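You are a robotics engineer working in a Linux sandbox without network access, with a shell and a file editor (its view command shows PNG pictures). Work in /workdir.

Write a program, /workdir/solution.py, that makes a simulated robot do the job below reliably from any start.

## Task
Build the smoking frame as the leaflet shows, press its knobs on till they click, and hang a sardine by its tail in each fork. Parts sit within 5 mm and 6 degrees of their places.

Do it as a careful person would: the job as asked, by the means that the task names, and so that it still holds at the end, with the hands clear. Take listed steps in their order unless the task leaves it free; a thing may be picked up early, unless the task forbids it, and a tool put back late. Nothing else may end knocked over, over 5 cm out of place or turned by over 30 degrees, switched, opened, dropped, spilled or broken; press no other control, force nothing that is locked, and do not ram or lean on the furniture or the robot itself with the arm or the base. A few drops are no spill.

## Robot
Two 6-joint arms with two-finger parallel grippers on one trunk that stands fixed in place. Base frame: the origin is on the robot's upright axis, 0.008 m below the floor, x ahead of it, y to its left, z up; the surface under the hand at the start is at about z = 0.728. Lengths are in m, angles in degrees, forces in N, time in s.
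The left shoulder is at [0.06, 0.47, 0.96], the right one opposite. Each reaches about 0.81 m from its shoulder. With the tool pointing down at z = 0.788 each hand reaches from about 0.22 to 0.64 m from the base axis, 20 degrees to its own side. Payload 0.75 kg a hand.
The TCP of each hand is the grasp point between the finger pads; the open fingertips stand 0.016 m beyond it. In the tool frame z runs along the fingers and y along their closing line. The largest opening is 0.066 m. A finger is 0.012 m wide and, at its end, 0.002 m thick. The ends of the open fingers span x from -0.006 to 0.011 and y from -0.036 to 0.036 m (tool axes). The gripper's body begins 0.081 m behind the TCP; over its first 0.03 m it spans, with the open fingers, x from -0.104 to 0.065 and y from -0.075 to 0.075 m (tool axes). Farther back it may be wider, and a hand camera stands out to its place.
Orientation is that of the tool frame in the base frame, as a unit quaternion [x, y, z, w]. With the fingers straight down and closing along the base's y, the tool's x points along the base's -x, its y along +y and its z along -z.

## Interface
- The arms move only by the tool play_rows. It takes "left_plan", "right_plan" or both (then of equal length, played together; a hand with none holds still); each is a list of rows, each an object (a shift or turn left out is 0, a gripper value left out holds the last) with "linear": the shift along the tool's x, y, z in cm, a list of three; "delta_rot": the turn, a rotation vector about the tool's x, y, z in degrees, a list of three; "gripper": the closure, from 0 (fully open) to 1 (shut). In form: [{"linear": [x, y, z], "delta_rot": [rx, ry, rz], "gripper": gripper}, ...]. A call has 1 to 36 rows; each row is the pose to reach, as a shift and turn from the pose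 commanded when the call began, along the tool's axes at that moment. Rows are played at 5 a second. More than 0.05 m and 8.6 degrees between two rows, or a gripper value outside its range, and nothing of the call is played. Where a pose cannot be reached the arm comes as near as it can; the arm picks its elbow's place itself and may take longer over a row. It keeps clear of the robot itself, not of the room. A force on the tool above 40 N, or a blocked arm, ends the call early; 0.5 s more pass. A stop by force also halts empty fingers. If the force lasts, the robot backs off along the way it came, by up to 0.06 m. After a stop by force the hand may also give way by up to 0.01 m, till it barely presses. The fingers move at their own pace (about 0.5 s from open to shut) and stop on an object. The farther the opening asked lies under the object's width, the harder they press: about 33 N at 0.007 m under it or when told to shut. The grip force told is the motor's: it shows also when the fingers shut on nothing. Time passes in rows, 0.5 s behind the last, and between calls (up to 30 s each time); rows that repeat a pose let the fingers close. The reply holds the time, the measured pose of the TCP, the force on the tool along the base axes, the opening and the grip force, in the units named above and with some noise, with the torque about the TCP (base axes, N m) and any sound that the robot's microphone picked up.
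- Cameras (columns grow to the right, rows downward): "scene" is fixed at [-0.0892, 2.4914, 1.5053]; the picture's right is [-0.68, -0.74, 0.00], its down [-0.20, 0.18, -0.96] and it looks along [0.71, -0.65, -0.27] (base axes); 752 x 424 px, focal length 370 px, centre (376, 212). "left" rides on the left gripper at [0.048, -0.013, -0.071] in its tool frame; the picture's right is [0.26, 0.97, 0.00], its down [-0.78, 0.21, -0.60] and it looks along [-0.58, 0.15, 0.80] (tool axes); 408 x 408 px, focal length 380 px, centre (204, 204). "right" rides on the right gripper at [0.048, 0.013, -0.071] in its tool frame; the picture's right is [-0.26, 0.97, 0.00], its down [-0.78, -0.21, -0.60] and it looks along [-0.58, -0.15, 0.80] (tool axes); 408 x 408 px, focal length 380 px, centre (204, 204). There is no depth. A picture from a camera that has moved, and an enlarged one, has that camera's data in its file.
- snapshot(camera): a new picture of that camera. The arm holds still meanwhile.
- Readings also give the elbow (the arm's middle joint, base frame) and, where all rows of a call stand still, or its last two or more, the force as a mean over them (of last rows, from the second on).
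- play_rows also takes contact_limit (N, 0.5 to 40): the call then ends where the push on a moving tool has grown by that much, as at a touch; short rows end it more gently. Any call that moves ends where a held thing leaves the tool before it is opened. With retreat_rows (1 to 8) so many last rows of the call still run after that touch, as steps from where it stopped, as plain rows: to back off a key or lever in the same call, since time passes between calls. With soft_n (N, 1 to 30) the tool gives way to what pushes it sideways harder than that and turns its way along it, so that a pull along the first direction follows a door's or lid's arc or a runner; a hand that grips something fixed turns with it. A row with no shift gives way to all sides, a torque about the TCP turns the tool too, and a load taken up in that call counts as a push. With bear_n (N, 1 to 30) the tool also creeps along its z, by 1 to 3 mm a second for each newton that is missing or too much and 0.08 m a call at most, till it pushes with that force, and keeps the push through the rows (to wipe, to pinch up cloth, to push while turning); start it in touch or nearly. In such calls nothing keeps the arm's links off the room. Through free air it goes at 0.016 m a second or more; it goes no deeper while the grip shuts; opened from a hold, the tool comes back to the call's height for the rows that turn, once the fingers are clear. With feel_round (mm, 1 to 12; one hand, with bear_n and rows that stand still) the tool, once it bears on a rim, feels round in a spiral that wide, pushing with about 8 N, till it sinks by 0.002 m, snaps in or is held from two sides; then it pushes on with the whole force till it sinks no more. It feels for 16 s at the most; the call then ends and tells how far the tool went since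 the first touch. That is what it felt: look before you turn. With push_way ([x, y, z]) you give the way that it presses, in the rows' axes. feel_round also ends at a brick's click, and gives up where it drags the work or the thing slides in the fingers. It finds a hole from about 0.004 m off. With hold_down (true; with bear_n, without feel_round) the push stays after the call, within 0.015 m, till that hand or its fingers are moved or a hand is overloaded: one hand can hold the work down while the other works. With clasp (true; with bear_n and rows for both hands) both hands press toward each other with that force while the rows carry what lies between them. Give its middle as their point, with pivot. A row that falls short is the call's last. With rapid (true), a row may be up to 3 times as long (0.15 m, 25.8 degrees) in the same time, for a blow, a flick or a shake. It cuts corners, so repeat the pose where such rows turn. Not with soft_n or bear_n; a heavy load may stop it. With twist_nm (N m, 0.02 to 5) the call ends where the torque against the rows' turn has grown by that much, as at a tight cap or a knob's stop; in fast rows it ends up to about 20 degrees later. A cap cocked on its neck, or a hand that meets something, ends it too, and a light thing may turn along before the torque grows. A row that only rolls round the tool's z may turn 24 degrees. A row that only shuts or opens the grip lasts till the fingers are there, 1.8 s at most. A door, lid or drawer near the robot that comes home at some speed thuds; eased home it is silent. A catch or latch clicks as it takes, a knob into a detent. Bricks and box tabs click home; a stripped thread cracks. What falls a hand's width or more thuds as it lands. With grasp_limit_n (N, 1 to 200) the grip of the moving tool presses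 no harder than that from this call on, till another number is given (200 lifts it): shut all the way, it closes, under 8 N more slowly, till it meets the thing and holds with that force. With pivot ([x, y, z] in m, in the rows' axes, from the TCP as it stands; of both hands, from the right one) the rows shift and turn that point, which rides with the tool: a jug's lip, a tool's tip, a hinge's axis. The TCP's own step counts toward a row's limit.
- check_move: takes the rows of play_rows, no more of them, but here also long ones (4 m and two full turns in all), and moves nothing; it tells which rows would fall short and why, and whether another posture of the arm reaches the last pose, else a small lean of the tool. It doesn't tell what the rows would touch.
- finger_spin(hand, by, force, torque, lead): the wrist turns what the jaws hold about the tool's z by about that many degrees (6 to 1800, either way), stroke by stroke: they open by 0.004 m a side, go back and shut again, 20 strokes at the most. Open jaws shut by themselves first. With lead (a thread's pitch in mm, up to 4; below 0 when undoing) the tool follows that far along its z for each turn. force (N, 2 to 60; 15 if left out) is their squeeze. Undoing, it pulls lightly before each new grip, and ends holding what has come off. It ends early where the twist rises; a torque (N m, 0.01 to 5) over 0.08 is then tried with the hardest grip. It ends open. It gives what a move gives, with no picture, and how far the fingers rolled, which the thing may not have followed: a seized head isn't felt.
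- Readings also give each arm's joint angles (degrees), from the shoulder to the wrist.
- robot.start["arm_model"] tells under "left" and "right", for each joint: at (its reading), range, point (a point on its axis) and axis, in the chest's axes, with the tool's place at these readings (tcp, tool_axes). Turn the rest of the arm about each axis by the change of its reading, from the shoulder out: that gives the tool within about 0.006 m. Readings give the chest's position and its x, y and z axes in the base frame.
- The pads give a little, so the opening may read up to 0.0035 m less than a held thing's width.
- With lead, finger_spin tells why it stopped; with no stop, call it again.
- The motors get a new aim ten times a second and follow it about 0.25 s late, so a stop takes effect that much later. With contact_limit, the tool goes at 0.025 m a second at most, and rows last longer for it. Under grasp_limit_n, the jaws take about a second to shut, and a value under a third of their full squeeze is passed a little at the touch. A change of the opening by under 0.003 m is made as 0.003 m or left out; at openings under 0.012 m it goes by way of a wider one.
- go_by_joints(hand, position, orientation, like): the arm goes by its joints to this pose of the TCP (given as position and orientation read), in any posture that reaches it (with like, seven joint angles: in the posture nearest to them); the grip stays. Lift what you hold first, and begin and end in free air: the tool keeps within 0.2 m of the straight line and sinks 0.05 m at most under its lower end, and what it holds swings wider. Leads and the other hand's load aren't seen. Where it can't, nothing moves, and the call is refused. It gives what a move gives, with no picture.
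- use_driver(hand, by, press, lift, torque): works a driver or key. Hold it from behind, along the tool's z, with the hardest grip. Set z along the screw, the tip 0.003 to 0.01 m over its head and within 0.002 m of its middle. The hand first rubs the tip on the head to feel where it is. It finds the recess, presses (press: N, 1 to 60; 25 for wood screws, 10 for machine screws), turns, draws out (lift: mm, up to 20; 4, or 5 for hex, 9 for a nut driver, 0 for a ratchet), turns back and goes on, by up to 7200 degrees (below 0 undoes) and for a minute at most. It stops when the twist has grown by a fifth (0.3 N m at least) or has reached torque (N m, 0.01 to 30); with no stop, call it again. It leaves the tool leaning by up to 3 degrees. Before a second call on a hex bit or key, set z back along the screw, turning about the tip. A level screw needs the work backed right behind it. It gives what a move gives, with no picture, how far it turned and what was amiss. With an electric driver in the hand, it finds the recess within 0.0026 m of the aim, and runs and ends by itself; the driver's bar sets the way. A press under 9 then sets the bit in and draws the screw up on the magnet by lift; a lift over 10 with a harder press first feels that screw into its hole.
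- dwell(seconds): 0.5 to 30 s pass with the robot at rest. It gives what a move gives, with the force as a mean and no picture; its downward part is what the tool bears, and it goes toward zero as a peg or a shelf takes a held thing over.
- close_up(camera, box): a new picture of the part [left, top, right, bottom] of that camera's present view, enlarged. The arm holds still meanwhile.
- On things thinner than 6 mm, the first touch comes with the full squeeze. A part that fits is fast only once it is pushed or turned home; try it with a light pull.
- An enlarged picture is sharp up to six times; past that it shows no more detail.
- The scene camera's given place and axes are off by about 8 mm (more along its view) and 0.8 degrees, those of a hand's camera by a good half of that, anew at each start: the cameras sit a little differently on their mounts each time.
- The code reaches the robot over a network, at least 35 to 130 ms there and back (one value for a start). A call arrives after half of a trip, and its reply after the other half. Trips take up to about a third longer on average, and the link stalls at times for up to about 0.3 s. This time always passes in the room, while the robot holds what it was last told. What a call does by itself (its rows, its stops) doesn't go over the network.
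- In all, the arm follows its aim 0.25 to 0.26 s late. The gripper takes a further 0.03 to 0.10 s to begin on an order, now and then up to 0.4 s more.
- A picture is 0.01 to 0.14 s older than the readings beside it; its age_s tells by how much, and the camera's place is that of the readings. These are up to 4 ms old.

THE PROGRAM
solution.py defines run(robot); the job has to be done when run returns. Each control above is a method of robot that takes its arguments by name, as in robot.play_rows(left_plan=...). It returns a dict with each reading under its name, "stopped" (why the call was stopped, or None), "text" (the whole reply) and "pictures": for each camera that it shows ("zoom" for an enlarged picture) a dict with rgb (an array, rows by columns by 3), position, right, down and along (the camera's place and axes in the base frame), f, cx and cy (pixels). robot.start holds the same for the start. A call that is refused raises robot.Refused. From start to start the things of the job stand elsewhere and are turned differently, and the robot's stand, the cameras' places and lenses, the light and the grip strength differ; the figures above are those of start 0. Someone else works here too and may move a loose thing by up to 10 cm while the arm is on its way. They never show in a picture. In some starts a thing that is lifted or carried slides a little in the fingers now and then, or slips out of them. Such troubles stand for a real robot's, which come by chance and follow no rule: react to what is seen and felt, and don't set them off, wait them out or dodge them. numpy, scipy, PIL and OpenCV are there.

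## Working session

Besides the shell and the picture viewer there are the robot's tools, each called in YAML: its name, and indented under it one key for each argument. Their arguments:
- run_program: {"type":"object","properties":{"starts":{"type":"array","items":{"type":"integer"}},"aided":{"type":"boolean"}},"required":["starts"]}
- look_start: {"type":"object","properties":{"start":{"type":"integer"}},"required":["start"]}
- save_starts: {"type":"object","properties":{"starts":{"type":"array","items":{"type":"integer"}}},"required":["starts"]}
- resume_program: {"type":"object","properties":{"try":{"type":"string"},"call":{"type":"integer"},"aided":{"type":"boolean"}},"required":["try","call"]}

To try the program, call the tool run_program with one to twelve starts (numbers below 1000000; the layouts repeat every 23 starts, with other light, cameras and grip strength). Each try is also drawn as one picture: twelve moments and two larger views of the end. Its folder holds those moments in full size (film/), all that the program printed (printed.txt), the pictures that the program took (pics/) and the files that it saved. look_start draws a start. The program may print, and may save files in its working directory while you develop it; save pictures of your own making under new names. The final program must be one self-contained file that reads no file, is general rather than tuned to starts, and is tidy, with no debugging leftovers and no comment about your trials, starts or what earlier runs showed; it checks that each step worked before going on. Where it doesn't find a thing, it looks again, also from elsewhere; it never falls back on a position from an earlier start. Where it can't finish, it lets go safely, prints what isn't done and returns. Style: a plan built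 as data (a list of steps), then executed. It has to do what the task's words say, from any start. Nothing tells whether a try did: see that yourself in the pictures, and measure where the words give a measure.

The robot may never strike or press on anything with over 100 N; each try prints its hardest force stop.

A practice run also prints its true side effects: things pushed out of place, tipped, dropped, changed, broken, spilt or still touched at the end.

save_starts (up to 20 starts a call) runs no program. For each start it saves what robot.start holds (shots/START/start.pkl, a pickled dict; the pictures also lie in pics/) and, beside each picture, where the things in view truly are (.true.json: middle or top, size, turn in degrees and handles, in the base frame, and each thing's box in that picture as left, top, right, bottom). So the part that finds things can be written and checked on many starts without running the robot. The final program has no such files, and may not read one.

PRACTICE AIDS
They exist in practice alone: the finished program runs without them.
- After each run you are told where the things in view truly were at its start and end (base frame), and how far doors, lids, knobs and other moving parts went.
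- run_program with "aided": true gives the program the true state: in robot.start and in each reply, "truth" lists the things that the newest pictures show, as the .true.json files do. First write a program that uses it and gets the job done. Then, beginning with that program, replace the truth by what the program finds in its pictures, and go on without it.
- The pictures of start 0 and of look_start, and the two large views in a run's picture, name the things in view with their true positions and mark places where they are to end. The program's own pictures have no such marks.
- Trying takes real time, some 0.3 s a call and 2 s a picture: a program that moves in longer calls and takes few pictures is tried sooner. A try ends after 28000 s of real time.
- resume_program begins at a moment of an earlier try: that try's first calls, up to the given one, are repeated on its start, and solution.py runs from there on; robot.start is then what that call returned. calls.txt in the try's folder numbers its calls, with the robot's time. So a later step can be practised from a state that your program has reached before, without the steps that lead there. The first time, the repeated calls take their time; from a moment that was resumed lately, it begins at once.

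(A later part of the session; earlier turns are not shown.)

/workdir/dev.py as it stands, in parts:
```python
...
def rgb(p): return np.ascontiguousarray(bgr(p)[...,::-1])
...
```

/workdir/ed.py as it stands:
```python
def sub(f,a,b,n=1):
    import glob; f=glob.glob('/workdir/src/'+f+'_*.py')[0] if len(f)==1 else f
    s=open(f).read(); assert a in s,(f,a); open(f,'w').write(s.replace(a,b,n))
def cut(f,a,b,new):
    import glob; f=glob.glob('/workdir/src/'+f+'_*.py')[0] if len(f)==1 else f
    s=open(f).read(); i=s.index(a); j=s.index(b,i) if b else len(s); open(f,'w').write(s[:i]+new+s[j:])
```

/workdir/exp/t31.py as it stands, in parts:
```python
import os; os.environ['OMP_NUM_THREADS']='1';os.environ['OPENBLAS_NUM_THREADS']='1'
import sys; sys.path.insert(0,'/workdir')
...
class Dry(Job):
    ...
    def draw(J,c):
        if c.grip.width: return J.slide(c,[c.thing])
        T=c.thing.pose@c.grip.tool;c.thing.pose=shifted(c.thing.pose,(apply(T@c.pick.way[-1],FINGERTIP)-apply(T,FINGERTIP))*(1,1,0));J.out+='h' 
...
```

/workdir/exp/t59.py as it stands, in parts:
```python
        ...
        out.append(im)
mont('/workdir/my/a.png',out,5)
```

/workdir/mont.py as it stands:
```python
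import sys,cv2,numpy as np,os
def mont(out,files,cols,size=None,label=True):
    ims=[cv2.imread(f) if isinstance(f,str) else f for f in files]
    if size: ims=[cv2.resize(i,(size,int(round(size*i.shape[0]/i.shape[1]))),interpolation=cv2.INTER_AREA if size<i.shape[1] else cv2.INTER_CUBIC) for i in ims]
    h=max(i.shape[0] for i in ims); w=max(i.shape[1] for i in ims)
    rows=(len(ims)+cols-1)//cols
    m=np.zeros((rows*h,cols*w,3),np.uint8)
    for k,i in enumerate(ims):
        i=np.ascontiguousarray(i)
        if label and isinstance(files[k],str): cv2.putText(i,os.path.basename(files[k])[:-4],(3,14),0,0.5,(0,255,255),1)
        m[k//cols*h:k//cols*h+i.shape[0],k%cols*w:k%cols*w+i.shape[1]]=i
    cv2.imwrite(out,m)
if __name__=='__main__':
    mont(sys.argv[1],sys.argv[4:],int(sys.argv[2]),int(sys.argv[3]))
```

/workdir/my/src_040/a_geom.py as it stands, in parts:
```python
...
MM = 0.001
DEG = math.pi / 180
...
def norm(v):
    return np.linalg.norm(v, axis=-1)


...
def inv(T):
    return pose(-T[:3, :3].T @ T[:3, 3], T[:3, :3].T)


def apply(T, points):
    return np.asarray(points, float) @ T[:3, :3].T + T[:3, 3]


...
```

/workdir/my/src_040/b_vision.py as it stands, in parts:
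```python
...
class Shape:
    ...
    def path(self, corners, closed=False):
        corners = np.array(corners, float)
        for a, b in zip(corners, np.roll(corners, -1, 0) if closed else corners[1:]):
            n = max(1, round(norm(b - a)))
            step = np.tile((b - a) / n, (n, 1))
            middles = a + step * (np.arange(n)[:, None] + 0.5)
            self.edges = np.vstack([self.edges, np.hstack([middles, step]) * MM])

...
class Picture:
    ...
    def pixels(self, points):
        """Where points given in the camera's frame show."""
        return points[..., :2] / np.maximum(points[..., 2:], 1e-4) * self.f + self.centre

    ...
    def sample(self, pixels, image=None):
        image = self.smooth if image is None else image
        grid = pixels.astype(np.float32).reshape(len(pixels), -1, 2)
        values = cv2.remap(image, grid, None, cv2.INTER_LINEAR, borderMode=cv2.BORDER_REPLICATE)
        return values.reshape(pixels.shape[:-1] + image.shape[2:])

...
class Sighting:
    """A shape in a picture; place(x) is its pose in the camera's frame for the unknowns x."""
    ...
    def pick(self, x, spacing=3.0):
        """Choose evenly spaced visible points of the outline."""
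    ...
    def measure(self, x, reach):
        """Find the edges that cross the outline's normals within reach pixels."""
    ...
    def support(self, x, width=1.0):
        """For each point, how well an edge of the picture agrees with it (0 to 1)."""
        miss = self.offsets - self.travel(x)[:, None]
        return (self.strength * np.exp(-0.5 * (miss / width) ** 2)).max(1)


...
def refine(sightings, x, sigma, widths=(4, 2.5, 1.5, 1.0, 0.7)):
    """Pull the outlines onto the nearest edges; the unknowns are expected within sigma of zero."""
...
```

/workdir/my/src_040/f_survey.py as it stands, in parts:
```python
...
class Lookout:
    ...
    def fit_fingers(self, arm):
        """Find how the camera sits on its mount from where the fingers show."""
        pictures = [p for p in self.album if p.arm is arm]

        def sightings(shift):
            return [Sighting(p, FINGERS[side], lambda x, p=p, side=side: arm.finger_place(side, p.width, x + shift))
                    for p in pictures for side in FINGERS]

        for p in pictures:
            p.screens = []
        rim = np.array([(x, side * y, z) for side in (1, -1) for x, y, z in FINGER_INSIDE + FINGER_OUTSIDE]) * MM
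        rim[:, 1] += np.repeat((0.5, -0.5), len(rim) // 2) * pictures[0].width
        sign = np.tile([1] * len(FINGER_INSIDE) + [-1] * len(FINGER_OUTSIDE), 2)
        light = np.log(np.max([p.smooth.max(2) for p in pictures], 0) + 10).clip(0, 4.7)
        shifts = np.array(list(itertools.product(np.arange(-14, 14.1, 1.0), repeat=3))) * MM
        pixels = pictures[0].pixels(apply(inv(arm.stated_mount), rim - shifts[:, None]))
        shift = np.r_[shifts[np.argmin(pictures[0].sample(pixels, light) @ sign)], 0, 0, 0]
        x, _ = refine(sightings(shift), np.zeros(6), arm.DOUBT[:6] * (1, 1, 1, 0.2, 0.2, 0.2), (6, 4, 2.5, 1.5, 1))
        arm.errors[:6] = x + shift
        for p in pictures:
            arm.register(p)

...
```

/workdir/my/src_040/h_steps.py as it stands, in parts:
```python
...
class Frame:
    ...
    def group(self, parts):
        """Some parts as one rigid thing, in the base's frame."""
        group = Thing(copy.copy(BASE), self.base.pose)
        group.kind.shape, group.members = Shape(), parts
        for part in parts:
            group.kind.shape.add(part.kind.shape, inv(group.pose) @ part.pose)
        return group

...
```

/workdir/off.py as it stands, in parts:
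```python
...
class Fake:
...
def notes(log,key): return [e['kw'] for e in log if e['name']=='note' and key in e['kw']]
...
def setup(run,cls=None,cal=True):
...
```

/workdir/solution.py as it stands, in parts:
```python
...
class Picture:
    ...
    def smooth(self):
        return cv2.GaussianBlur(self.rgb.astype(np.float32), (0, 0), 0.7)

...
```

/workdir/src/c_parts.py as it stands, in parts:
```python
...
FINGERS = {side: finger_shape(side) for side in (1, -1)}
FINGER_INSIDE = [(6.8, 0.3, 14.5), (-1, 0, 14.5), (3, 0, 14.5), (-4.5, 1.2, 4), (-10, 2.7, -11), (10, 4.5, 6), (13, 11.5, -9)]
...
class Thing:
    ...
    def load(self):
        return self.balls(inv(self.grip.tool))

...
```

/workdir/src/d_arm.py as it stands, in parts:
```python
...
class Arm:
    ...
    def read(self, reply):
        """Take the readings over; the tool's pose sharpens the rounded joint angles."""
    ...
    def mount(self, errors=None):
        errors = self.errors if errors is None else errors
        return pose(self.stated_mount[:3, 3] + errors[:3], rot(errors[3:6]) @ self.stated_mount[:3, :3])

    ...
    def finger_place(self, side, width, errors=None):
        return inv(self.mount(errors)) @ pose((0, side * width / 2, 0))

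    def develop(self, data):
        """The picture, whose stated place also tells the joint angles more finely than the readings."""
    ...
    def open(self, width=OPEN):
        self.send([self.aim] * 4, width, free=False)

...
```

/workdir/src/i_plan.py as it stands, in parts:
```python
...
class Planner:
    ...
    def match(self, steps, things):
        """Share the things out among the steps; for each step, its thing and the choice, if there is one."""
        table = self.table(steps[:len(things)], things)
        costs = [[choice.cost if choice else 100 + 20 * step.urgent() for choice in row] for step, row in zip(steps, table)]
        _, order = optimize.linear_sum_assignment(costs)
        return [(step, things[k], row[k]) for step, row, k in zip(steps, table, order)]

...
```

```bash
cd /workdir; sed -n 20,60p off.py; cat dev.py | head -50; for r in runs/03[0-9]_start*; do [ -f $r/out.txt ] && head -1 $r/out.txt | grep "^\[" | sed 's/\].*//' | awk -v r=$r '{if ($(NF-1)>1.5 || $NF>1.5) print r, $(NF-1), $NF; else n++}'; done; ls -d runs/03[0-9]_start* | wc -l
```

```text
def setup(run,cls=None,cal=True):
    log,pics=load(run); L=(cls or Lookout)(Fake(log,pics))
    n=notes(log,'errors')
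    if n and cal:
        for a in L.arms:
            e=n[-1]['errors'][a.side]; a.learn(e if len(e)==24 else np.r_[e[:16],e[20:]] if len(e)==28 else np.r_[e,e[14],np.zeros(8)]); a.seen_mount=a.mount()
        L.room.table=n[-1]['base'][2,3]
    out=[]
    for p in pics:
        if p['cam']=='scene': continue
        a=L.arms[p['cam']=='right']; a.read(p['read']); P=a.develop(dict(p,rgb=rgb(p))); P.n=p['n']; P.zoom=p['zoom']; P.truth=p['truth']; out.append(P)
    return L,log,out
import pickle,glob,json,os,sys
import numpy as np,cv2
np.set_printoptions(precision=3,suppress=True,linewidth=220)
from mont import mont
def load(run):
    run=glob.glob(f'/workdir/runs/{run}*')[0] if not os.path.isdir(f'/workdir/runs/{run}') else f'/workdir/runs/{run}'
    log=pickle.load(open(run+'/log.pkl','rb'))
    last=None;pics=[];imgs=pickle.load(open(run+'/imgs.pkl','rb'))
    for e in log:
        r=e['reply']
        if r is None: continue
        if 'left_position' in r: last=e
        for c,p in r['pictures'].items():
            cam=e['kw'].get('camera',c)
            pics.append(dict(p,jpg=imgs[(e['n'],c)],cam=cam,n=e['n'],read=last['reply'],tag=last['tag'],truth=r.get('truth'),zoom=c=='zoom'))
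    return log,pics
def bgr(p): return cv2.imdecode(np.frombuffer(p['jpg'],np.uint8),1)
def rgb(p): return np.ascontiguousarray(bgr(p)[...,::-1])
def campose(p):
    T=np.eye(4);R=np.column_stack([p['right'],p['down'],p['along']]);u,_,v=np.linalg.svd(R);T[:3,:3]=u@v;T[:3,3]=p['position'];return T
def proj(p,T,X):
    c=(np.asarray(X)-T[:3,3])@T[:3,:3];return c[...,:2]/c[...,2:]*p['f']+[p['cx']-0.5,p['cy']-0.5]
def draw(im,sights,x,scale=2,col=None):
    im=cv2.resize(np.ascontiguousarray(im),None,fx=scale,fy=scale,interpolation=cv2.INTER_CUBIC)
    for s in sights:
        s.measure(x,4);sup=s.support(x)
        for a,g in zip(s.at,sup):
            u,v=np.round((a+0.5)*scale-0.5).astype(int);im[v:v+2,u:u+2]=col or ((0,255,255) if g>0.4 else (0,0,255))
    return im
45
```

```bash
cd /workdir; python3 - <<'E'
import glob,re,collections
by=collections.defaultdict(list)
for r in sorted(glob.glob('runs/0[1-4]*_start*')):
    try: l=open(r+'/out.txt').readline()
    except: continue
    m=re.match(r'\[([ \d.]+)\]',l)
    if m:
        v=list(map(float,m.group(1).split()))
        if len(v)>10: by[r[5:8]].append((r.split('start')[1],max(v[-2:])))
for k,v in by.items(): print(k,len(v),[x for x in v if x[1]>1.3])
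E
cat > exp/t82.py <<'E'
import os; os.environ['OMP_NUM_THREADS']='1';os.environ['OPENBLAS_NUM_THREADS']='1'
import sys; sys.path.insert(0,'/workdir')
from off import *
ims=[]
for a in sys.argv[1:]:
    run,side=a.split(':')
    L,log,P=setup(run);arm=L.arms[side=='r'];final=arm.errors.copy()
    last=[e['n'] for e in log if e['name']=='note' and 'errors' in e['kw']][-1]
    L.album=[p for p in P if p.n<=last]
    L.fit_fingers(arm)
    print(a,len([p for p in L.album if p.arm is arm]),'final',(final[:6]/np.repeat((MM,DEG),3)).round(1),'fingers',(arm.errors[:6]/np.repeat((MM,DEG),3)).round(1))
    p=[p for p in L.album if p.arm is arm][3];p.screens=[]
    im=p.rgb[...,::-1]
    S=lambda e:[Sighting(p,FINGERS[s],lambda x,s=s:arm.finger_place(s,p.width,e)) for s in FINGERS]
    im=draw(im,S(arm.errors),np.zeros(6),2,(0,255,255))
    for s in S(final):
        s.pick(np.zeros(6))
        for u,v in np.round((s.at+.5)*2-.5).astype(int): im[v:v+2,u:u+2]=(0,0,255)
    ims.append(im[300:])
cv2.imwrite('/workdir/my/a.png',np.vstack([np.hstack(ims[k:k+2]) for k in range(0,len(ims),2)]))
E
python3 exp/t82.py 044_start88:l 044_start94:l 044_start105:r 043_start80:r 040_start2508:l 040_start2104:l 2>&1 | tail
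```

```text
017 1 []
018 1 []
021 2 []
022 3 []
023 6 []
024 7 []
025 4 []
026 12 []
027 8 []
028 6 []
029 8 []
030 8 []
034 9 []
035 6 []
036 9 []
037 9 []
040 9 [('2104', 4.1), ('2508', 18.1)]
043 4 [('80', 47.9)]
044 9 [('105', 25.7), ('88', 3.3), ('94', 19.9)]
044_start88:l 12 final [-2.2  2.4  5.   0.1  0.4  0.1] fingers [-1.5  3.4  6.5 -0.1  0.1  0.1]
044_start94:l 12 final [-3.3 -2.3  0.6  0.1  0.6  0.1] fingers [-10.   -2.2   8.3  -0.1   0.2   0. ]
044_start105:r 12 final [ 2.3  3.2  4.2  0.4 -0.1  0. ] fingers [ 7.5 14.4  7.4  0.1  0.  -0.1]
043_start80:r 12 final [ 6.1  2.6 -4.8 -0.1  0.3 -0. ] fingers [11.2  1.9 19.8 -0.   0.  -0. ]
040_start2508:l 12 final [ 2.7  0.8 -1.9  0.2  0.3 -0. ] fingers [-0.3 -1.6  6.8 -0.   0.2  0. ]
040_start2104:l 12 final [-2.  -0.2  0.7  0.2 -0.4 -0.1] fingers [-3.6 -1.7  1.3  0.3 -0.  -0.1]
```

View /workdir/my/a.png

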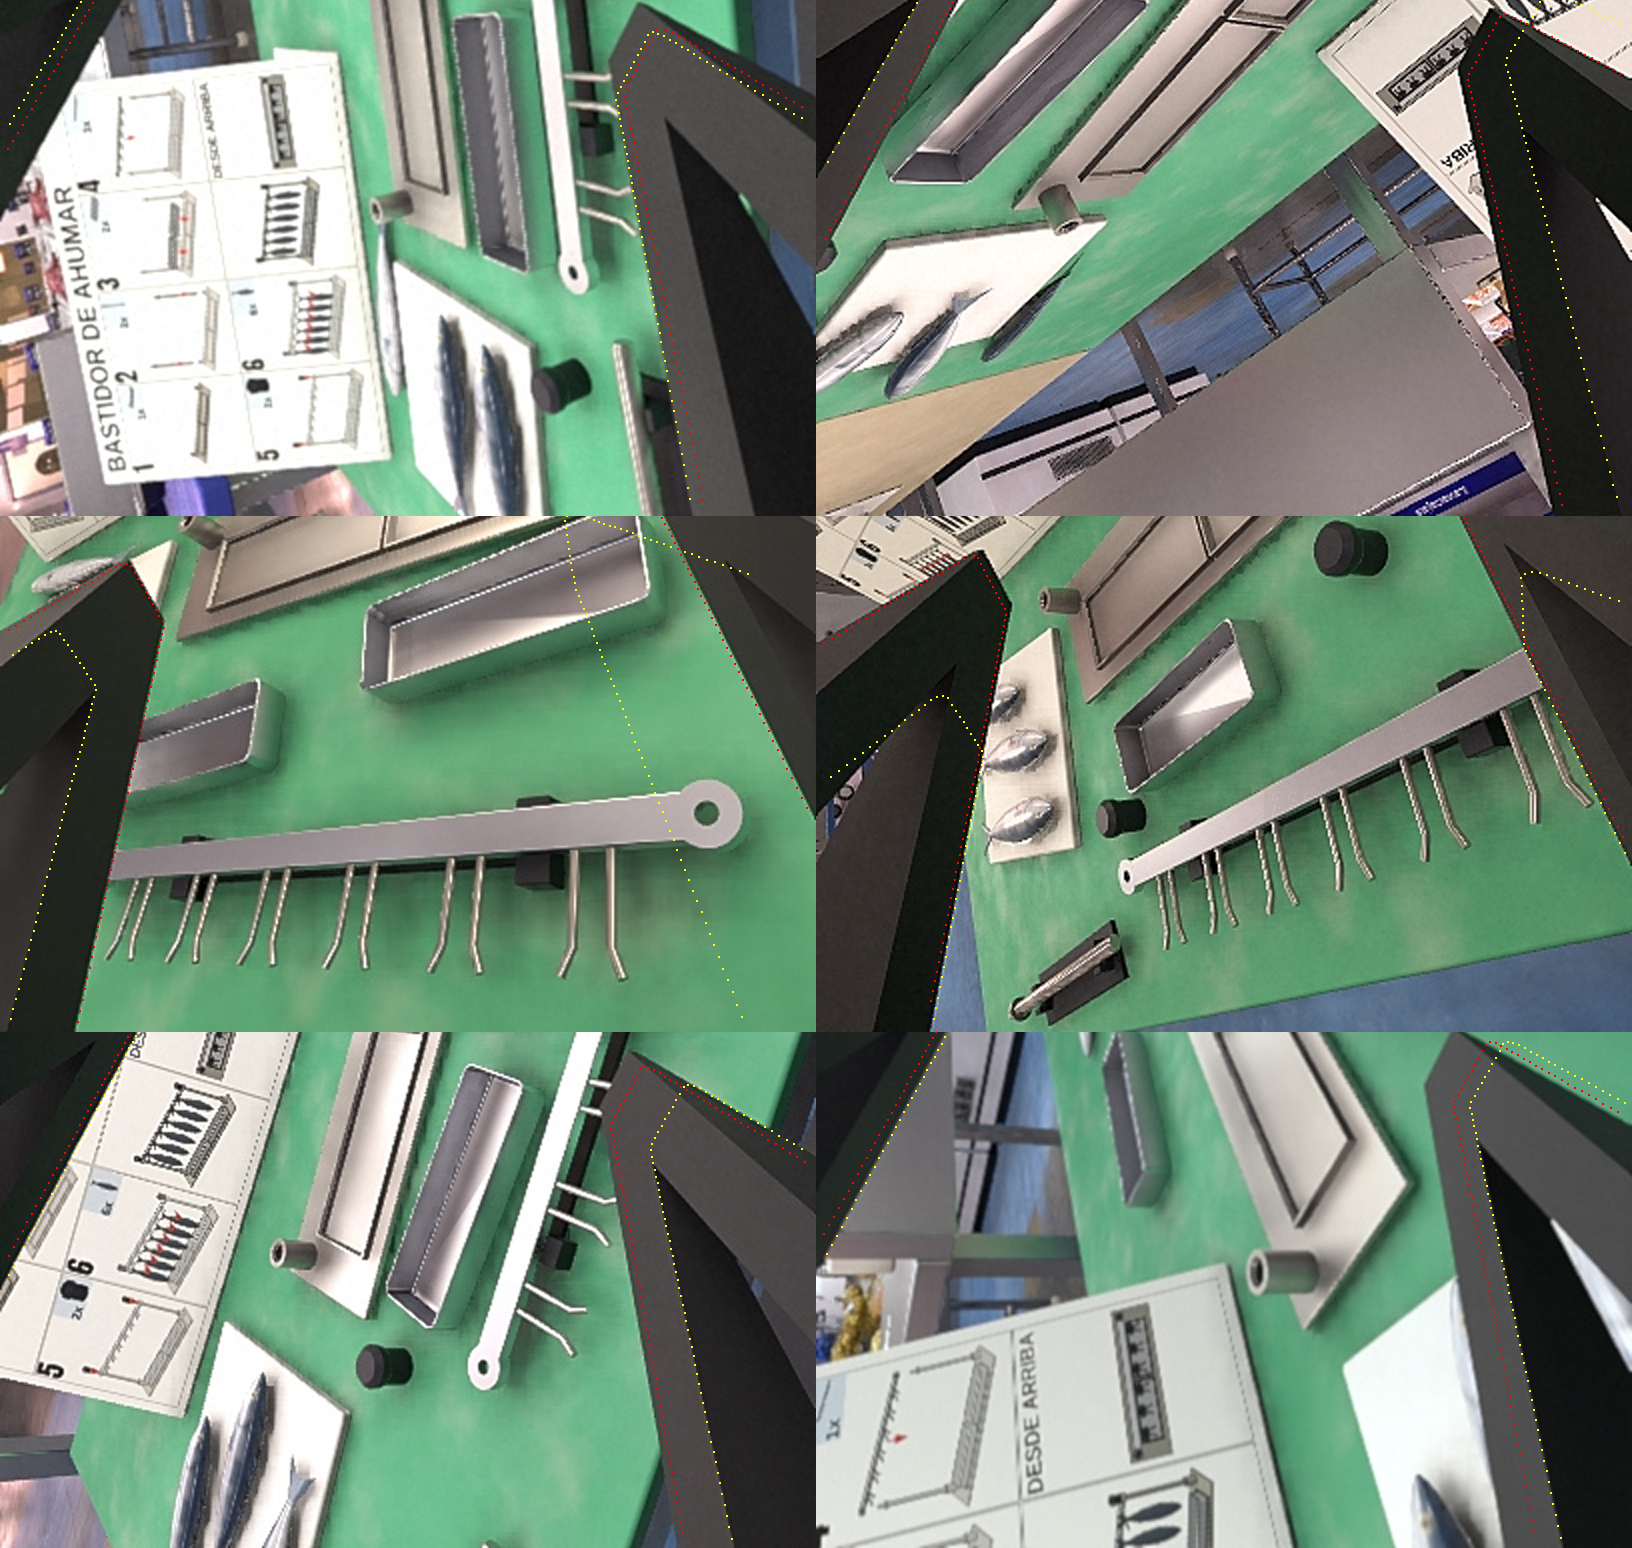

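```bash
cd /workdir; diff my/src_037/f_survey.py src/f_survey.py; diff my/src_037/b_vision.py src/b_vision.py; diff my/src_037/d_arm.py src/d_arm.py; diff my/src_037/a_geom.py src/a_geom.py;  diff my/src_037/c_parts.py src/c_parts.py; ls my/
```

```text
371c371
<         return 0.5 * self.held.grip.width < self.width < self.held.grip.width + 3 * MM
---
>         return 0.5 * self.held.grip.width - MM < self.width < self.held.grip.width + 3 * MM
118a119
> MAKESHIFT = 25   # the cost of a grip that only serves to fetch a thing nearer
147,148c148,152
<     return [grip for x in both_ways(0, 20, 40)
<             for grip in grips((x, 0, 18), -EZ, EY, 54, 6, both_ways(0, 15, 30, 40, 48), cost=(x / 20) ** 2)]
---
>     """Across the middle or, if nothing else is within reach, by an end's wall."""
>     return ([grip for x in both_ways(0, 20, 40)
>              for grip in grips((x, 0, 18), -EZ, EY, 54, 6, both_ways(0, 15, 30, 40, 48), cost=(x / 20) ** 2)]
>             + [grip for x, y in itertools.product(both_ways(79.4), both_ways(0, 8))
>                for grip in grips((x, y, 18), -EZ, EX, 1.2, 6, both_ways(35, 42, 50), cost=MAKESHIFT + abs(y) / 4)])
307a312,317
> 
>     @property
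>     def rolls(self):
>         """Those of its kind; a sardine that lies a little tilted may be gripped as if it lay flat."""
>         tilt = math.atan(-self.pose[2, 1] / self.pose[2, 2]) / DEG if self.kind is SARDINE else 0
>         return (0, tilt) if 3 < abs(tilt) < 22 else self.kind.rolls
a.png
a_bar.png
a_base.png
a_knob.png
a_post.png
a_sardine.png
a_trough.png
b.png
c.png
cal_014_start1.pkl
cal_014_start7.pkl
cal_014_start8.pkl
carry.pkl
f13.png
fit_post.pkl
lay.pkl
lay2.pkl
lay_old.pkl
m.png
m2.png
o.txt
o1.txt
o1b.pkl
o2.txt
o8.pkl
o8b.pkl
scenes.png
src_023
src_024
src_024b
src_025
src_026
src_029
src_034
src_035
src_036
src_037
src_040
src_fore
stands.pkl
starts.pkl
sweep1.txt
z13.png
```

```bash
cd /workdir; ls -la --time-style=full-iso my/src_03[4567]/f_survey.py my/src_040/f_survey.py; ls runs/037_start1605 | head -20; diff my/src_036/f_survey.py src/f_survey.py; diff my/src_036/b_vision.py src/b_vision.py | head -60; diff my/src_036/a_geom.py src/a_geom.py | head -40; grep -n "^FINGER_" my/src_036/*.py | cut -c1-200
```

```text
-rw-r--r-- 1 agent agent 18840 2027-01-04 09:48:53.980479739 +0000 my/src_034/f_survey.py
-rw-r--r-- 1 agent agent 18840 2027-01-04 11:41:17.281505290 +0000 my/src_035/f_survey.py
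-rw-r--r-- 1 agent agent 18840 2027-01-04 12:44:15.816132137 +0000 my/src_036/f_survey.py
-rw-r--r-- 1 agent agent 18840 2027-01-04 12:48:01.581889517 +0000 my/src_037/f_survey.py
-rw-r--r-- 1 agent agent 18840 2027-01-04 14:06:25.466443345 +0000 my/src_040/f_survey.py
calls.txt
film
film.png
imgs.pkl
log.pkl
out.txt
pics
printed.txt
solution.py
my/src_036/c_parts.py:266:FINGER_INSIDE = [(6.8, 0.3, 14.5), (-1, 0, 14.5), (3, 0, 14.5), (-4.5, 1.2, 4), (-10, 2.7, -11), (10, 4.5, 6), (13, 11.5, -9)]
my/src_036/c_parts.py:267:FINGER_OUTSIDE = [(7.5, -1, 18), (-2.8, -1, 17), (3, -1, 17.5), (-7.8, 0.5, 4), (-13.3, 2, -11), (12, 7.5, 6), (15, 14.5, -9)]
```

```bash
cd /workdir; diff runs/037_start1605/solution.py runs/040_start2508/solution.py | cut -c1-200 | head -70; cat > exp/t83.py <<'E'
import os; os.environ['OMP_NUM_THREADS']='1';os.environ['OPENBLAS_NUM_THREADS']='1'
import sys; sys.path.insert(0,'/workdir')
from off import *
ims=[]
for a in sys.argv[1:]:
    run,side=a.split(':')
    L,log,P=setup(run);arm=L.arms[side=='r'];final=arm.errors.copy()
    last=[e['n'] for e in log if e['name']=='note' and 'errors' in e['kw']][-1]
    A=[p for p in P if p.n<=last and p.arm is arm]
    print(a,[round(p.width*1000,1) for p in A],[p.f for p in A[:2]],A[0].size)
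    ims.append(np.max([p.smooth.max(2) for p in A],0).clip(0,255).astype(np.uint8))
cv2.imwrite('/workdir/my/a.png',np.vstack([np.hstack(ims[k:k+3]) for k in range(0,len(ims),3)]))
E
python3 exp/t83.py 044_start88:l 044_start94:l 044_start105:r 043_start80:r 040_start2508:l 040_start2104:l 2>&1 | tail
```

```text
1877,1878c1877,1878
<         """0 on black things and 1 on all others."""
<         return np.clip((rgb.max(-1) / self.daylight - 0.45) / 0.2, 0, 1)
---
>         """0 on black things and 1 on those that are bright or coloured."""
>         return np.clip(((rgb.max(-1) + np.ptp(rgb, axis=-1)) / self.daylight - 0.46) / 0.2, 0, 1)
044_start88:l [66.0, 66.0, 66.0, 66.0, 66.0, 66.0, 66.0, 66.0, 66.0, 66.0, 66.0, 66.0] [379.7, 379.7] [408. 408.]
044_start94:l [66.0, 66.0, 66.0, 66.0, 66.0, 66.0, 66.0, 66.0, 66.0, 66.0, 66.0, 66.0] [379.7, 379.7] [408. 408.]
044_start105:r [66.0, 66.0, 66.0, 66.0, 66.0, 66.0, 66.0, 66.0, 66.0, 66.0, 66.0, 66.0] [379.7, 379.7] [408. 408.]
043_start80:r [66.1, 66.1, 66.1, 66.1, 66.1, 66.1, 66.1, 66.1, 66.1, 66.1, 66.1, 66.1] [379.7, 379.7] [408. 408.]
040_start2508:l [66.0, 66.0, 66.0, 66.0, 66.0, 66.0, 66.0, 66.0, 66.0, 66.0, 66.0, 66.0] [379.7, 379.7] [408. 408.]
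040_start2104:l [65.9, 65.9, 65.9, 65.9, 65.9, 65.9, 65.9, 65.9, 65.9, 65.9, 65.9, 65.9] [379.7, 379.7] [408. 408.]
```

View /workdir/my/a.png

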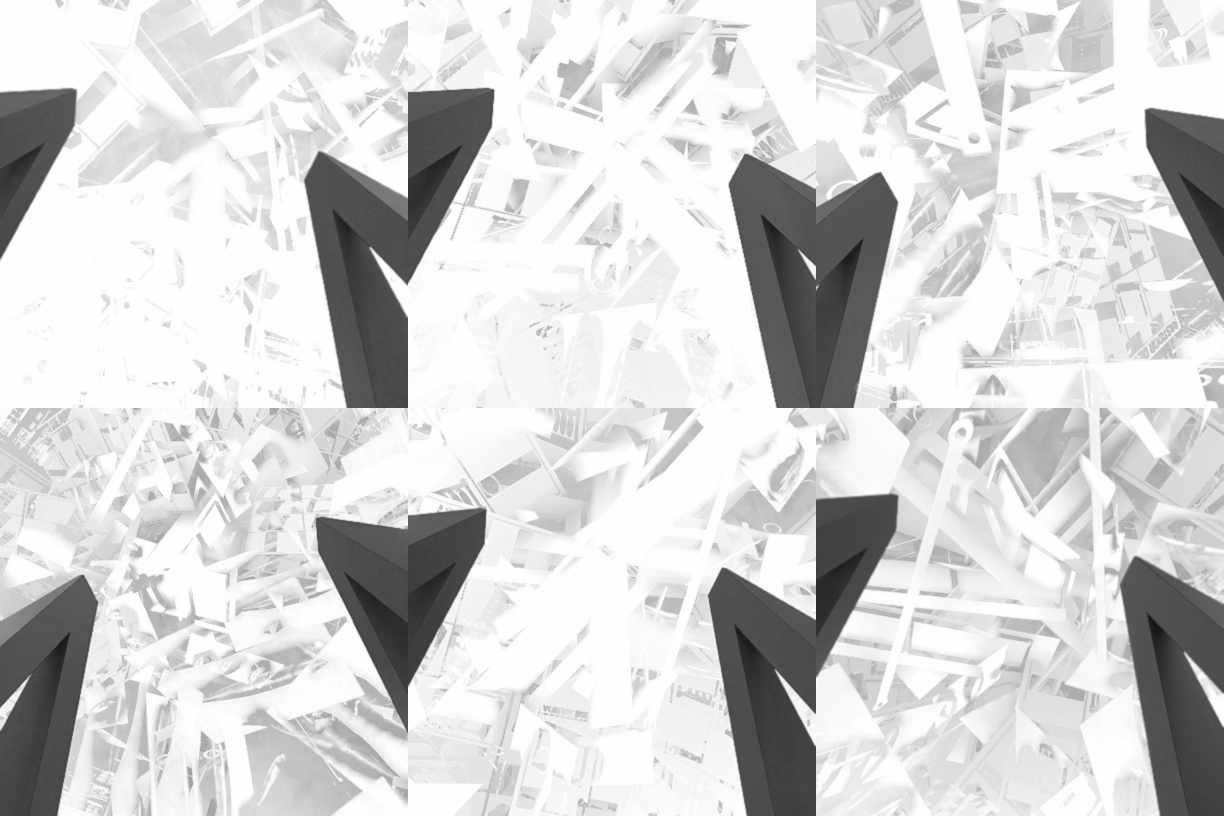

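```bash
cd /workdir; cat > exp/t84.py <<'E'
import os; os.environ['OMP_NUM_THREADS']='1';os.environ['OPENBLAS_NUM_THREADS']='1'
import sys; sys.path.insert(0,'/workdir')
from off import *
runs={}
for r in sorted(glob.glob('runs/0[2-4]*_start*')):
    if os.path.exists(r+'/imgs.pkl') and int(r[5:8])>=26 and open(r+'/out.txt').read(1)=='[': runs[r.split('start')[1]]=r[5:]
out=[]
for s,run in runs.items():
    log,pics=load(run)
    last=[e['n'] for e in log if e['name']=='note' and 'errors' in e['kw']][-1]
    L=Lookout(Fake(log,pics));n=notes(log,'errors')[-1]
    out.append((run,L.robot.start,{a.side:n['errors'][a.side] for a in L.arms},[dict(p,truth=None) for p in pics if p['n']<=last and p['cam']!='scene']))
    for p in out[-1][3]: p['read']={k:v for k,v in p['read'].items() if k not in('truth',)}
pickle.dump(out,open('my/fingers.pkl','wb'));print(len(out))
E
python3 exp/t84.py 2>&1 | tail -3; ls -la my/fingers.pkl
cat > exp/t85.py <<'E'
import os; os.environ['OMP_NUM_THREADS']='1';os.environ['OPENBLAS_NUM_THREADS']='1'
import sys; sys.path.insert(0,'/workdir')
from off import *
D=pickle.load(open('my/fingers.pkl','rb'));gain=float(sys.argv[1]) if sys.argv[1:] else 1
class F: pass
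tips = np.array([(4, 33, 15), (4, -33, 15)]) * MM
rows=[]
for run,start,errs,pics in D:
    f=F();f.start=start;L=Lookout(f)
    for arm in L.arms:
        P=[]
        for p in pics:
            if p['cam']==arm.side: arm.read(p['read']);P.append(arm.develop(dict(p,rgb=np.clip(rgb(p)*gain,0,255).astype(np.uint8))))
        res=[]
        for k in (2,len(P)):
            L.album=P[:k];L.fit_fingers(arm)
            d=norm(apply(arm.mount(errs[arm.side])@inv(arm.mount()),tips)-tips).max()/MM
            sc=[]
            for p in P[:k]:
                p.screens=[]
                for s in FINGERS:
                    S=Sighting(p,FINGERS[s],lambda x:arm.finger_place(s,p.width));S.measure(np.zeros(6),4);sc.append(S.support(np.zeros(6),1.5))
            res+=[d,np.concatenate(sc).mean()]
        b=np.max([p.smooth.max(2) for p in P],0)
        inside=np.array([(x,side*(y+33),z) for side in (1,-1) for x,y,z in FINGER_INSIDE])*MM
        res+=[np.median(P[0].sample(P[0].pixels(apply(inv(arm.mount()),inside)),b)),np.median(b),np.median(np.max([p.smooth.max(2) for p in P[:2]],0))]
        rows.append(res)
        if max(res[0]/2,res[2])>0.9 or min(res[1],res[3])<0.6: print(run,arm.side,np.round(res,2))
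print(np.percentile(rows,[0,5,50,95,100],axis=0).round(2))
E
time python3 exp/t85.py 2>&1 | tail -40
```

```text
60
-rw-r--r-- 1 agent agent 243800139 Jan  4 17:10 my/fingers.pkl
040_start2104 left [ 10.46   0.96   2.17   0.61  77.72 224.96 170.23]
040_start2508 left [  6.28   0.97   9.45   0.59  75.42 243.6  182.35]
043_start80 right [  3.13   0.98  24.88   0.55  75.79 227.05 165.48]
044_start105 right [  0.49   0.98  13.33   0.29  84.83 237.63 188.16]
044_start88 left [ 11.97   0.94   1.85   0.48  80.64 253.45 192.74]
044_start94 left [  4.05   0.93  10.43   0.38  88.41 249.35 176.5 ]
[[  0.04   0.91   0.08   0.29  47.25 148.25 111.25]
 [  0.16   0.93   0.12   0.86  52.67 166.62 122.54]
 [  0.28   0.96   0.26   0.92  63.49 201.85 149.25]
 [  0.58   0.98   0.7    0.96  77.75 236.04 180.37]
 [ 11.97   0.99  24.88   0.97  88.41 253.45 192.74]]
real	2m18.621s
user	1m32.978s
sys	0m1.588s
```

```bash
cd /workdir; python3 - <<'E'
from ed import *
sub('f','''        light = np.log(np.max([p.smooth.max(2) for p in pictures], 0) + 10).clip(0, 4.7)
''','''        brightest = np.max([p.smooth.max(2) for p in pictures], 0)
        light = np.clip(brightest / np.median(brightest), 0.35, 0.75)
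''')
E
(python3 exp/t85.py 2>&1 | tail -12) & (python3 exp/t85.py 1.35 2>&1 | tail -12) > my/o.txt; wait; cat my/o.txt
```

```text
040_start2104 left [ 10.46   0.96  10.56   0.9   81.86 224.96 170.23]
040_start2508 left [  6.28   0.97   6.4    0.95  80.53 243.6  182.35]
043_start80 right [  3.13   0.98   3.21   0.94  87.08 227.05 165.48]
044_start88 left [ 11.97   0.94  12.2    0.92  85.54 253.45 192.74]
044_start94 left [  4.04   0.93   4.13   0.94  87.94 249.35 176.5 ]
[[  0.04   0.91   0.08   0.87  47.25 148.25 111.25]
 [  0.16   0.93   0.12   0.89  52.67 166.62 122.54]
 [  0.28   0.96   0.26   0.92  63.49 201.85 149.25]
 [  0.58   0.98   0.61   0.96  81.87 236.04 180.37]
 [ 11.97   0.99  12.2    0.97  87.94 253.45 192.74]]
040_start2104 left [ 10.36   0.96  10.54   0.92 109.99 255.   229.02]
040_start2508 left [  6.23   0.97   6.36   0.96 108.43 255.   242.04]
043_start80 right [  3.1    0.98   3.2    0.95 117.06 255.   222.66]
044_start88 left [ 11.86   0.94  12.1    0.94 114.94 255.   254.51]
044_start94 left [  3.97   0.93   4.1    0.95 118.29 255.   235.45]
[[  0.04   0.91   0.08   0.88  63.32 199.65 149.68]
 [  0.17   0.93   0.12   0.9   70.61 223.85 165.  ]
 [  0.29   0.96   0.26   0.93  85.34 255.   200.71]
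 [  0.57   0.98   0.61   0.96 110.01 255.   241.7 ]
 [ 11.86   0.99  12.1    0.97 118.29 255.   254.51]]
```

```bash
cd /workdir; python3 - <<'E'
from ed import *
sub('f','''        x, _ = refine(sightings(shift), np.zeros(6), arm.DOUBT[:6] * (1, 1, 1, 0.2, 0.2, 0.2), (6, 4, 2.5, 1.5, 1))
        arm.errors[:6] = x + shift
''','''        sightings = [Sighting(p, FINGERS[side], lambda x, p=p, side=side: arm.finger_place(side, p.width, x + shift))
                     for p in pictures for side in FINGERS]
        x, _ = refine(sightings, np.zeros(6), arm.DOUBT[:6] * (1, 1, 1, 0.2, 0.2, 0.2), (6, 4, 2.5, 1.5, 1))
        if np.concatenate([s.support(x, 1.5) for s in sightings]).mean() > 0.7:
            arm.errors[:6] = x + shift
''')
sub('f','''is arm]

        def sightings(shift):
            return [Sighting(p, FINGERS[side], lambda x, p=p, side=side: arm.finger_place(side, p.width, x + shift))
                    for p in pictures for side in FINGERS]

''','''is arm]
''')
E
python3 - <<'E'
import glob,re,collections
n=0
for r in sorted(glob.glob('/workdir/runs/0[34]*_start*')):
    try: L=open(r+'/out.txt').read().split('\n')
    except: continue
    for k,l in enumerate(L):
        if l.startswith('    shut') and L[k-1].startswith('    settle'):
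            n+=1;v=float(L[k-1].split()[-1])
            if v>2.2 and not r.endswith('44_start88'): print(r[14:],L[k-3].split()[1:3],v,l.strip(),L[k+1][:70] if 'not in' in L[k+1] else '')
print(n)
E
```

```text
030_start5 ['305', 'fork'] 13.03 shut 0.0 the fork bar at +0 mm along the frame: the fork bar is not in the left
030_start5 ['329', 'fork'] 3.55 shut 18.2 
030_start5 ['818', 'sardine'] 3.45 shut 34.6 
034_start21 ['406', 'fork'] 5.46 shut 18.3 
035_start68 ['272', 'base'] 3.0 shut 21.9 
035_start87 ['444', 'fork'] 2.79 shut 18.2 
036_start48 ['928', 'sardine'] 2.43 shut 32.4 
037_start1302 ['520', 'sardine'] 3.05 shut 34.0 
040_start2003 ['328', 'fork'] 2.94 shut 17.6 
040_start2508 ['545', 'sardine'] 3.01 shut 34.2 
040_start2508 ['640', 'sardine'] 2.68 shut 34.8 
043_start81 ['566', 'sardine'] 2.89 shut 34.2 
1033
```

```bash
cd /workdir; cat src/h_steps.py
```

```text
# ---------------------------------------------------------------------------
# The steps of the job: where each thing goes, by which ways, and what is looked at
# ---------------------------------------------------------------------------

class Way:
    """A thing's poses, measured from its place.

    The entry leads to the three poses of the core: the thing is looked at in the first, aimed finely
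    in the second, and is in its place in the third. The close eases it into the pose in which it is let go.
    Facing tells whether the fingers have to point along the place's y or against it.
    """

    def __init__(self, core, cost=0.0, entry=(), close=(), facing=0):
        self.entry, self.core, self.close, self.cost, self.facing = entry, core, close, cost, facing
        self.path = [*entry, *core, *close]


def hanging_ways(hanging):
    """A sardine's ways into a fork: from the fork's side, or tail first through the frame and back."""
    ways = []
    for turn, yaw in itertools.product(SARDINE.turns, both_ways(0, 12)):
        def poses(*points):
            return [offset(y=y, z=z) @ spin(EZ, yaw) @ spin(EX, pitch) @ hanging @ turn for y, z, pitch in points]
        close = poses((0, 3.5, 0), (0, 0.5, 0))
        ways.append(Way(poses((-51, 6, 0), (-42, 6, 0), (-4, 3.5, 0)), (yaw / 12) ** 2, close=close, facing=1))
        ways += [Way(poses((-51, 6, pitch), (-42, 6, pitch), (-8, 4, pitch / 2)), (yaw / 12) ** 2 + pitch / 25,
                     poses((110, -10, pitch), (70, z, pitch), (y, z, pitch)), close, facing=-1)
                 for y, z, pitch in ((-37, -37, 22), (-30, -34, 34), (-23, -31, 44))]
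    return ways


class Step:
    """One thing brought to its place, x millimetres along the frame."""

    action = "bring"
    kind = None
    tip = (0, 0, 0)               # the thing's point that has to meet its place
    slack = (0.8, 0.8, 1.8)       # how finely that point is aimed, mm
    twist_slack = (0.7, 0.7, 5)   # and the thing's turn, degrees
    upright = np.eye(4)           # its pose in its place
    play = (2, 2, 3, 2, 2, 0)     # how far it is likely to settle from that, mm and degrees
    allowed = (3.5, 3.5, 3.5, 4, 4, 4)   # and how far it may
    slip = (3, 1.5, 2, 1.5, 3, 1.5)      # how far it is likely to be off in the hand
    rises = (10, 45)              # how steeply the other hand looks down on it, degrees
    ways = []

    def __init__(self, frame, x=0):
        self.frame, self.x = frame, x
        self.thing, self.watcher, self.done, self.tries = None, None, False, 0

    def __str__(self):
        return f"the {self.kind.name} at {self.x:+.0f} mm along the frame"

    def urgent(self):
        """Whether the other things of its kind would bar the way to its place."""
        return False

    def mates(self):
        """The parts that the thing goes into or onto."""
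        return [self.frame.base] + self.frame.parts(TROUGH)

    def sight_place(self, measure):
        """Measure the place and tie the pictures' cameras to it."""
        self.frame.sight(measure, [self.frame.base], self.place(), (2.5, 2.5, 2, 0, 0, 0.2))

    def tools(self, poses, thing):
        """The tool's poses that bring the held thing to these ones, which are measured from its place."""
        return [self.place() @ T @ thing.grip.tool for T in poses]

    def seat(self, thing):
        """The pose that the thing has in its place, turned as nearly as it is now."""
        return min((self.place() @ self.upright @ turn for turn in self.kind.turns), key=lambda T: gap(T, thing.pose)[1])


class ClearWay(Step):
    action = "clear"

    def __str__(self):
        return "the clearing of the posts' surroundings"


class StandPost(Step):
    kind = POST
    ways = [Way([offset(z=z) @ turn for z in (46, 33, 3)]) for turn in SPINS]

    def place(self):
        return self.frame.base.pose @ offset(self.x, SOCKET_Y, PLATE_TOP)

    def spots(self, post):
        return [self.frame.base.around(self.x, SOCKET_Y, SOCKET_TOP, 55), post.around(0, 0, COLLAR, 50)]


class LayTrough(Step):
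    kind = TROUGH
    slack, twist_slack, rises = (1.2, 1.2, 2), (1.5, 1.0, 0.8), (30, 70)
    play, allowed = (2, 2, 2, 3, 1.5, 1.5), (4.2, 4.2, 2.6, 4, 1.8, 4)
    ways = [Way([offset(y=25 * np.sign(tilt), z=z) @ spin(EX, -tilt) @ offset(y=-25 * np.sign(tilt)) @ turn
                 for z in (32, 9, 1.5)], abs(tilt) / 6) for turn in SPINS[::9] for tilt in both_ways(0, 6, 12, 18, 24)]

    def place(self):
        return self.frame.base.pose @ offset(self.x, SEAT_Y, PLATE_TOP)

    def spots(self, trough):
        return [trough.around(x, 0, 12, 70) for x in (-60, 60)]


class LayBar(Step):
    kind = BAR
    twist_slack, rises = (1.0, 0.45, 0.3), (20, 60)
    play, allowed = (1, 1, 3, 3, 0.8, 0.3), (3.5, 3.5, 3.5, 10, 1.2, 1.2)
    ways = [Way([offset(z=z) for z in (40, 29, 3)])]

    def mates(self):
        return self.frame.parts(POST)

    def place(self):
        a, b = (self.frame.part(POST, x) for x in both_ways(SOCKET_X))
        a, b = (post.point(0, 0, POST_LENGTH) - EZ * (POST_LENGTH - COLLAR) * MM for post in (a, b))
        return flat_pose(*(a + b) / 2, math.atan2(*(b - a)[1::-1]))

    def spots(self, bar):
        return [post.around(0, 0, POST_LENGTH, 50) for post in self.mates()]

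    def sight_place(self, measure):
        for post in self.mates():
            measure(post, post.pose, (0.7, 0.7, 1.5, 0.8, 0.8, 0)).anchor(post.pose)


class SetKnob(Step):
    kind = KNOB
    rises = (0, 30)
    upright = offset(z=3)
    play, allowed = (1, 1, 3, 3, 3, 0), (3.5, 3.5, 8, 10, 10, 4)
    ways = [Way([offset(z=z) @ turn for z in (30, 20, 7)]) for turn in SPINS]

    def mates(self):
        return [self.frame.part(POST, self.x), self.frame.part(BAR)]

    def place(self):
        return self.frame.part(POST, self.x).pose @ offset(z=COLLAR + BAR_HEIGHT)

    def spots(self, knob):
        return [self.frame.part(POST, self.x).around(0, 0, POST_LENGTH, 55)]

    def sight_place(self, measure):
        self.frame.sight(measure, self.mates(), self.place(), (2, 2, 1.5, 0.3, 0.3, 0.3))
        with contextlib.suppress(Lost):
            measure(self.frame.part(POST, self.x), self.place(), (0.5, 0.5, 0.3, 0.1, 0.1, 0))


class PressKnob(Step):
    action = "press"
    force = None   # at which it clicked

    def __str__(self):
        return f"the press on the knob at {self.x:+.0f} mm along the frame"


class HangSardine(Step):
    kind = SARDINE
    tip = (NECK, 0, 0)
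    slack, twist_slack, rises = (1, 2, 1.5), (3, 3, 4), (18, 55)
    upright = pose(rotation=axes_zy(EY, EX)) @ offset(-NECK)
    play, allowed = (1.5, 6, 2, 3, 3, 8), (6, 31, 7, 20, 20, 45)
    slip = (3, 1.5, 2, 6, 4, 5)
    ways = hanging_ways(upright)
    redone = 0

    def urgent(self):
        return self.frame.faces_away() and abs(self.x) == max(FORKS)

    def mates(self):
        return self.frame.parts(BAR)

    def place(self):
        return self.frame.part(BAR).pose @ offset(self.x, -15, 1)

    def spots(self, sardine):
        fork = self.frame.part(BAR).around(self.x, -30, 5, 60)
        return [np.vstack([sardine.around(NECK + 8, 0, 0, 60), fork]), sardine.around(-65, 0, 0, 65)]

    def sight_place(self, measure):
        self.frame.sight(measure, self.mates(), self.place(), (2, 2.5, 1.5, 1.5, 0.3, 0.4))


class Tidy(Step):
    action = "tidy"

    def __str__(self):
        return "the return of the boards"


class Review(Step):
    action = "review"

    def __str__(self):
        return "the last look at the sardines"


PLAN = ([(ClearWay, 0)]
        + [(StandPost, x) for x in both_ways(SOCKET_X)]
        + [(LayTrough, x) for x in both_ways(SEAT_X)]
        + [(LayBar, 0)]
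        + [(SetKnob, x) for x in both_ways(SOCKET_X)]
        + [(PressKnob, x) for x in both_ways(SOCKET_X)]
        + [(HangSardine, x) for x in sorted(FORKS, key=abs, reverse=True)]
        + [(Tidy, 0), (Review, 0)])


class Frame:
    """The smoking frame, as far as it is built."""

    def __init__(self):
        self.base = None
        self.steps = [step(self, x) for step, x in PLAN]

    def open_steps(self):
        return [step for step in self.steps if not step.done]

    def end_on(self):
        return abs(self.base.pose[0, 0]) > 0.45

    def faces_away(self):
        return self.base.pose[1, 0] > 0.6

    def reopen(self, *sorts):
        for step in self.steps:
            step.done = step.done and not isinstance(step, sorts)

    def whole(self):
        return [self.base] + [step.thing for step in self.steps if step.thing]

    def group(self, parts):
        """Some parts as one rigid thing, in the base's frame."""
        group = Thing(copy.copy(BASE), self.base.pose)
        group.kind.shape, group.members = Shape(), parts
        for part in parts:
            group.kind.shape.add(part.kind.shape, inv(group.pose) @ part.pose)
        return group

    def move(self, where, parts):
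        """Take note that these parts have moved as the base would by going there."""
        change = where @ inv(self.base.pose)
        for part in parts:
            part.pose = change @ part.pose

    def sight(self, measure, parts, about, sigma):
        """Measure the frame, or its swaying top, by some parts, and tie the pictures' cameras to them."""
        try:
            fit = measure(self.group(parts), about, sigma)
        except Lost:
            raise Lost(self.base) from None
        where = between(self.base.pose, fit.pose, 0.5 if norm(fit.x[:3]) < 5 * MM else 1)
        self.move(where, [part for part in self.whole() if self.base in parts or part.kind not in (BASE, TROUGH)])
        fit.anchor(where)

    def parts(self, kind):
        return [step.thing for step in self.steps if step.kind is kind and step.thing]

    def part(self, kind, x=0):
        return next(step.thing for step in self.steps if step.kind is kind and step.x == x)
```

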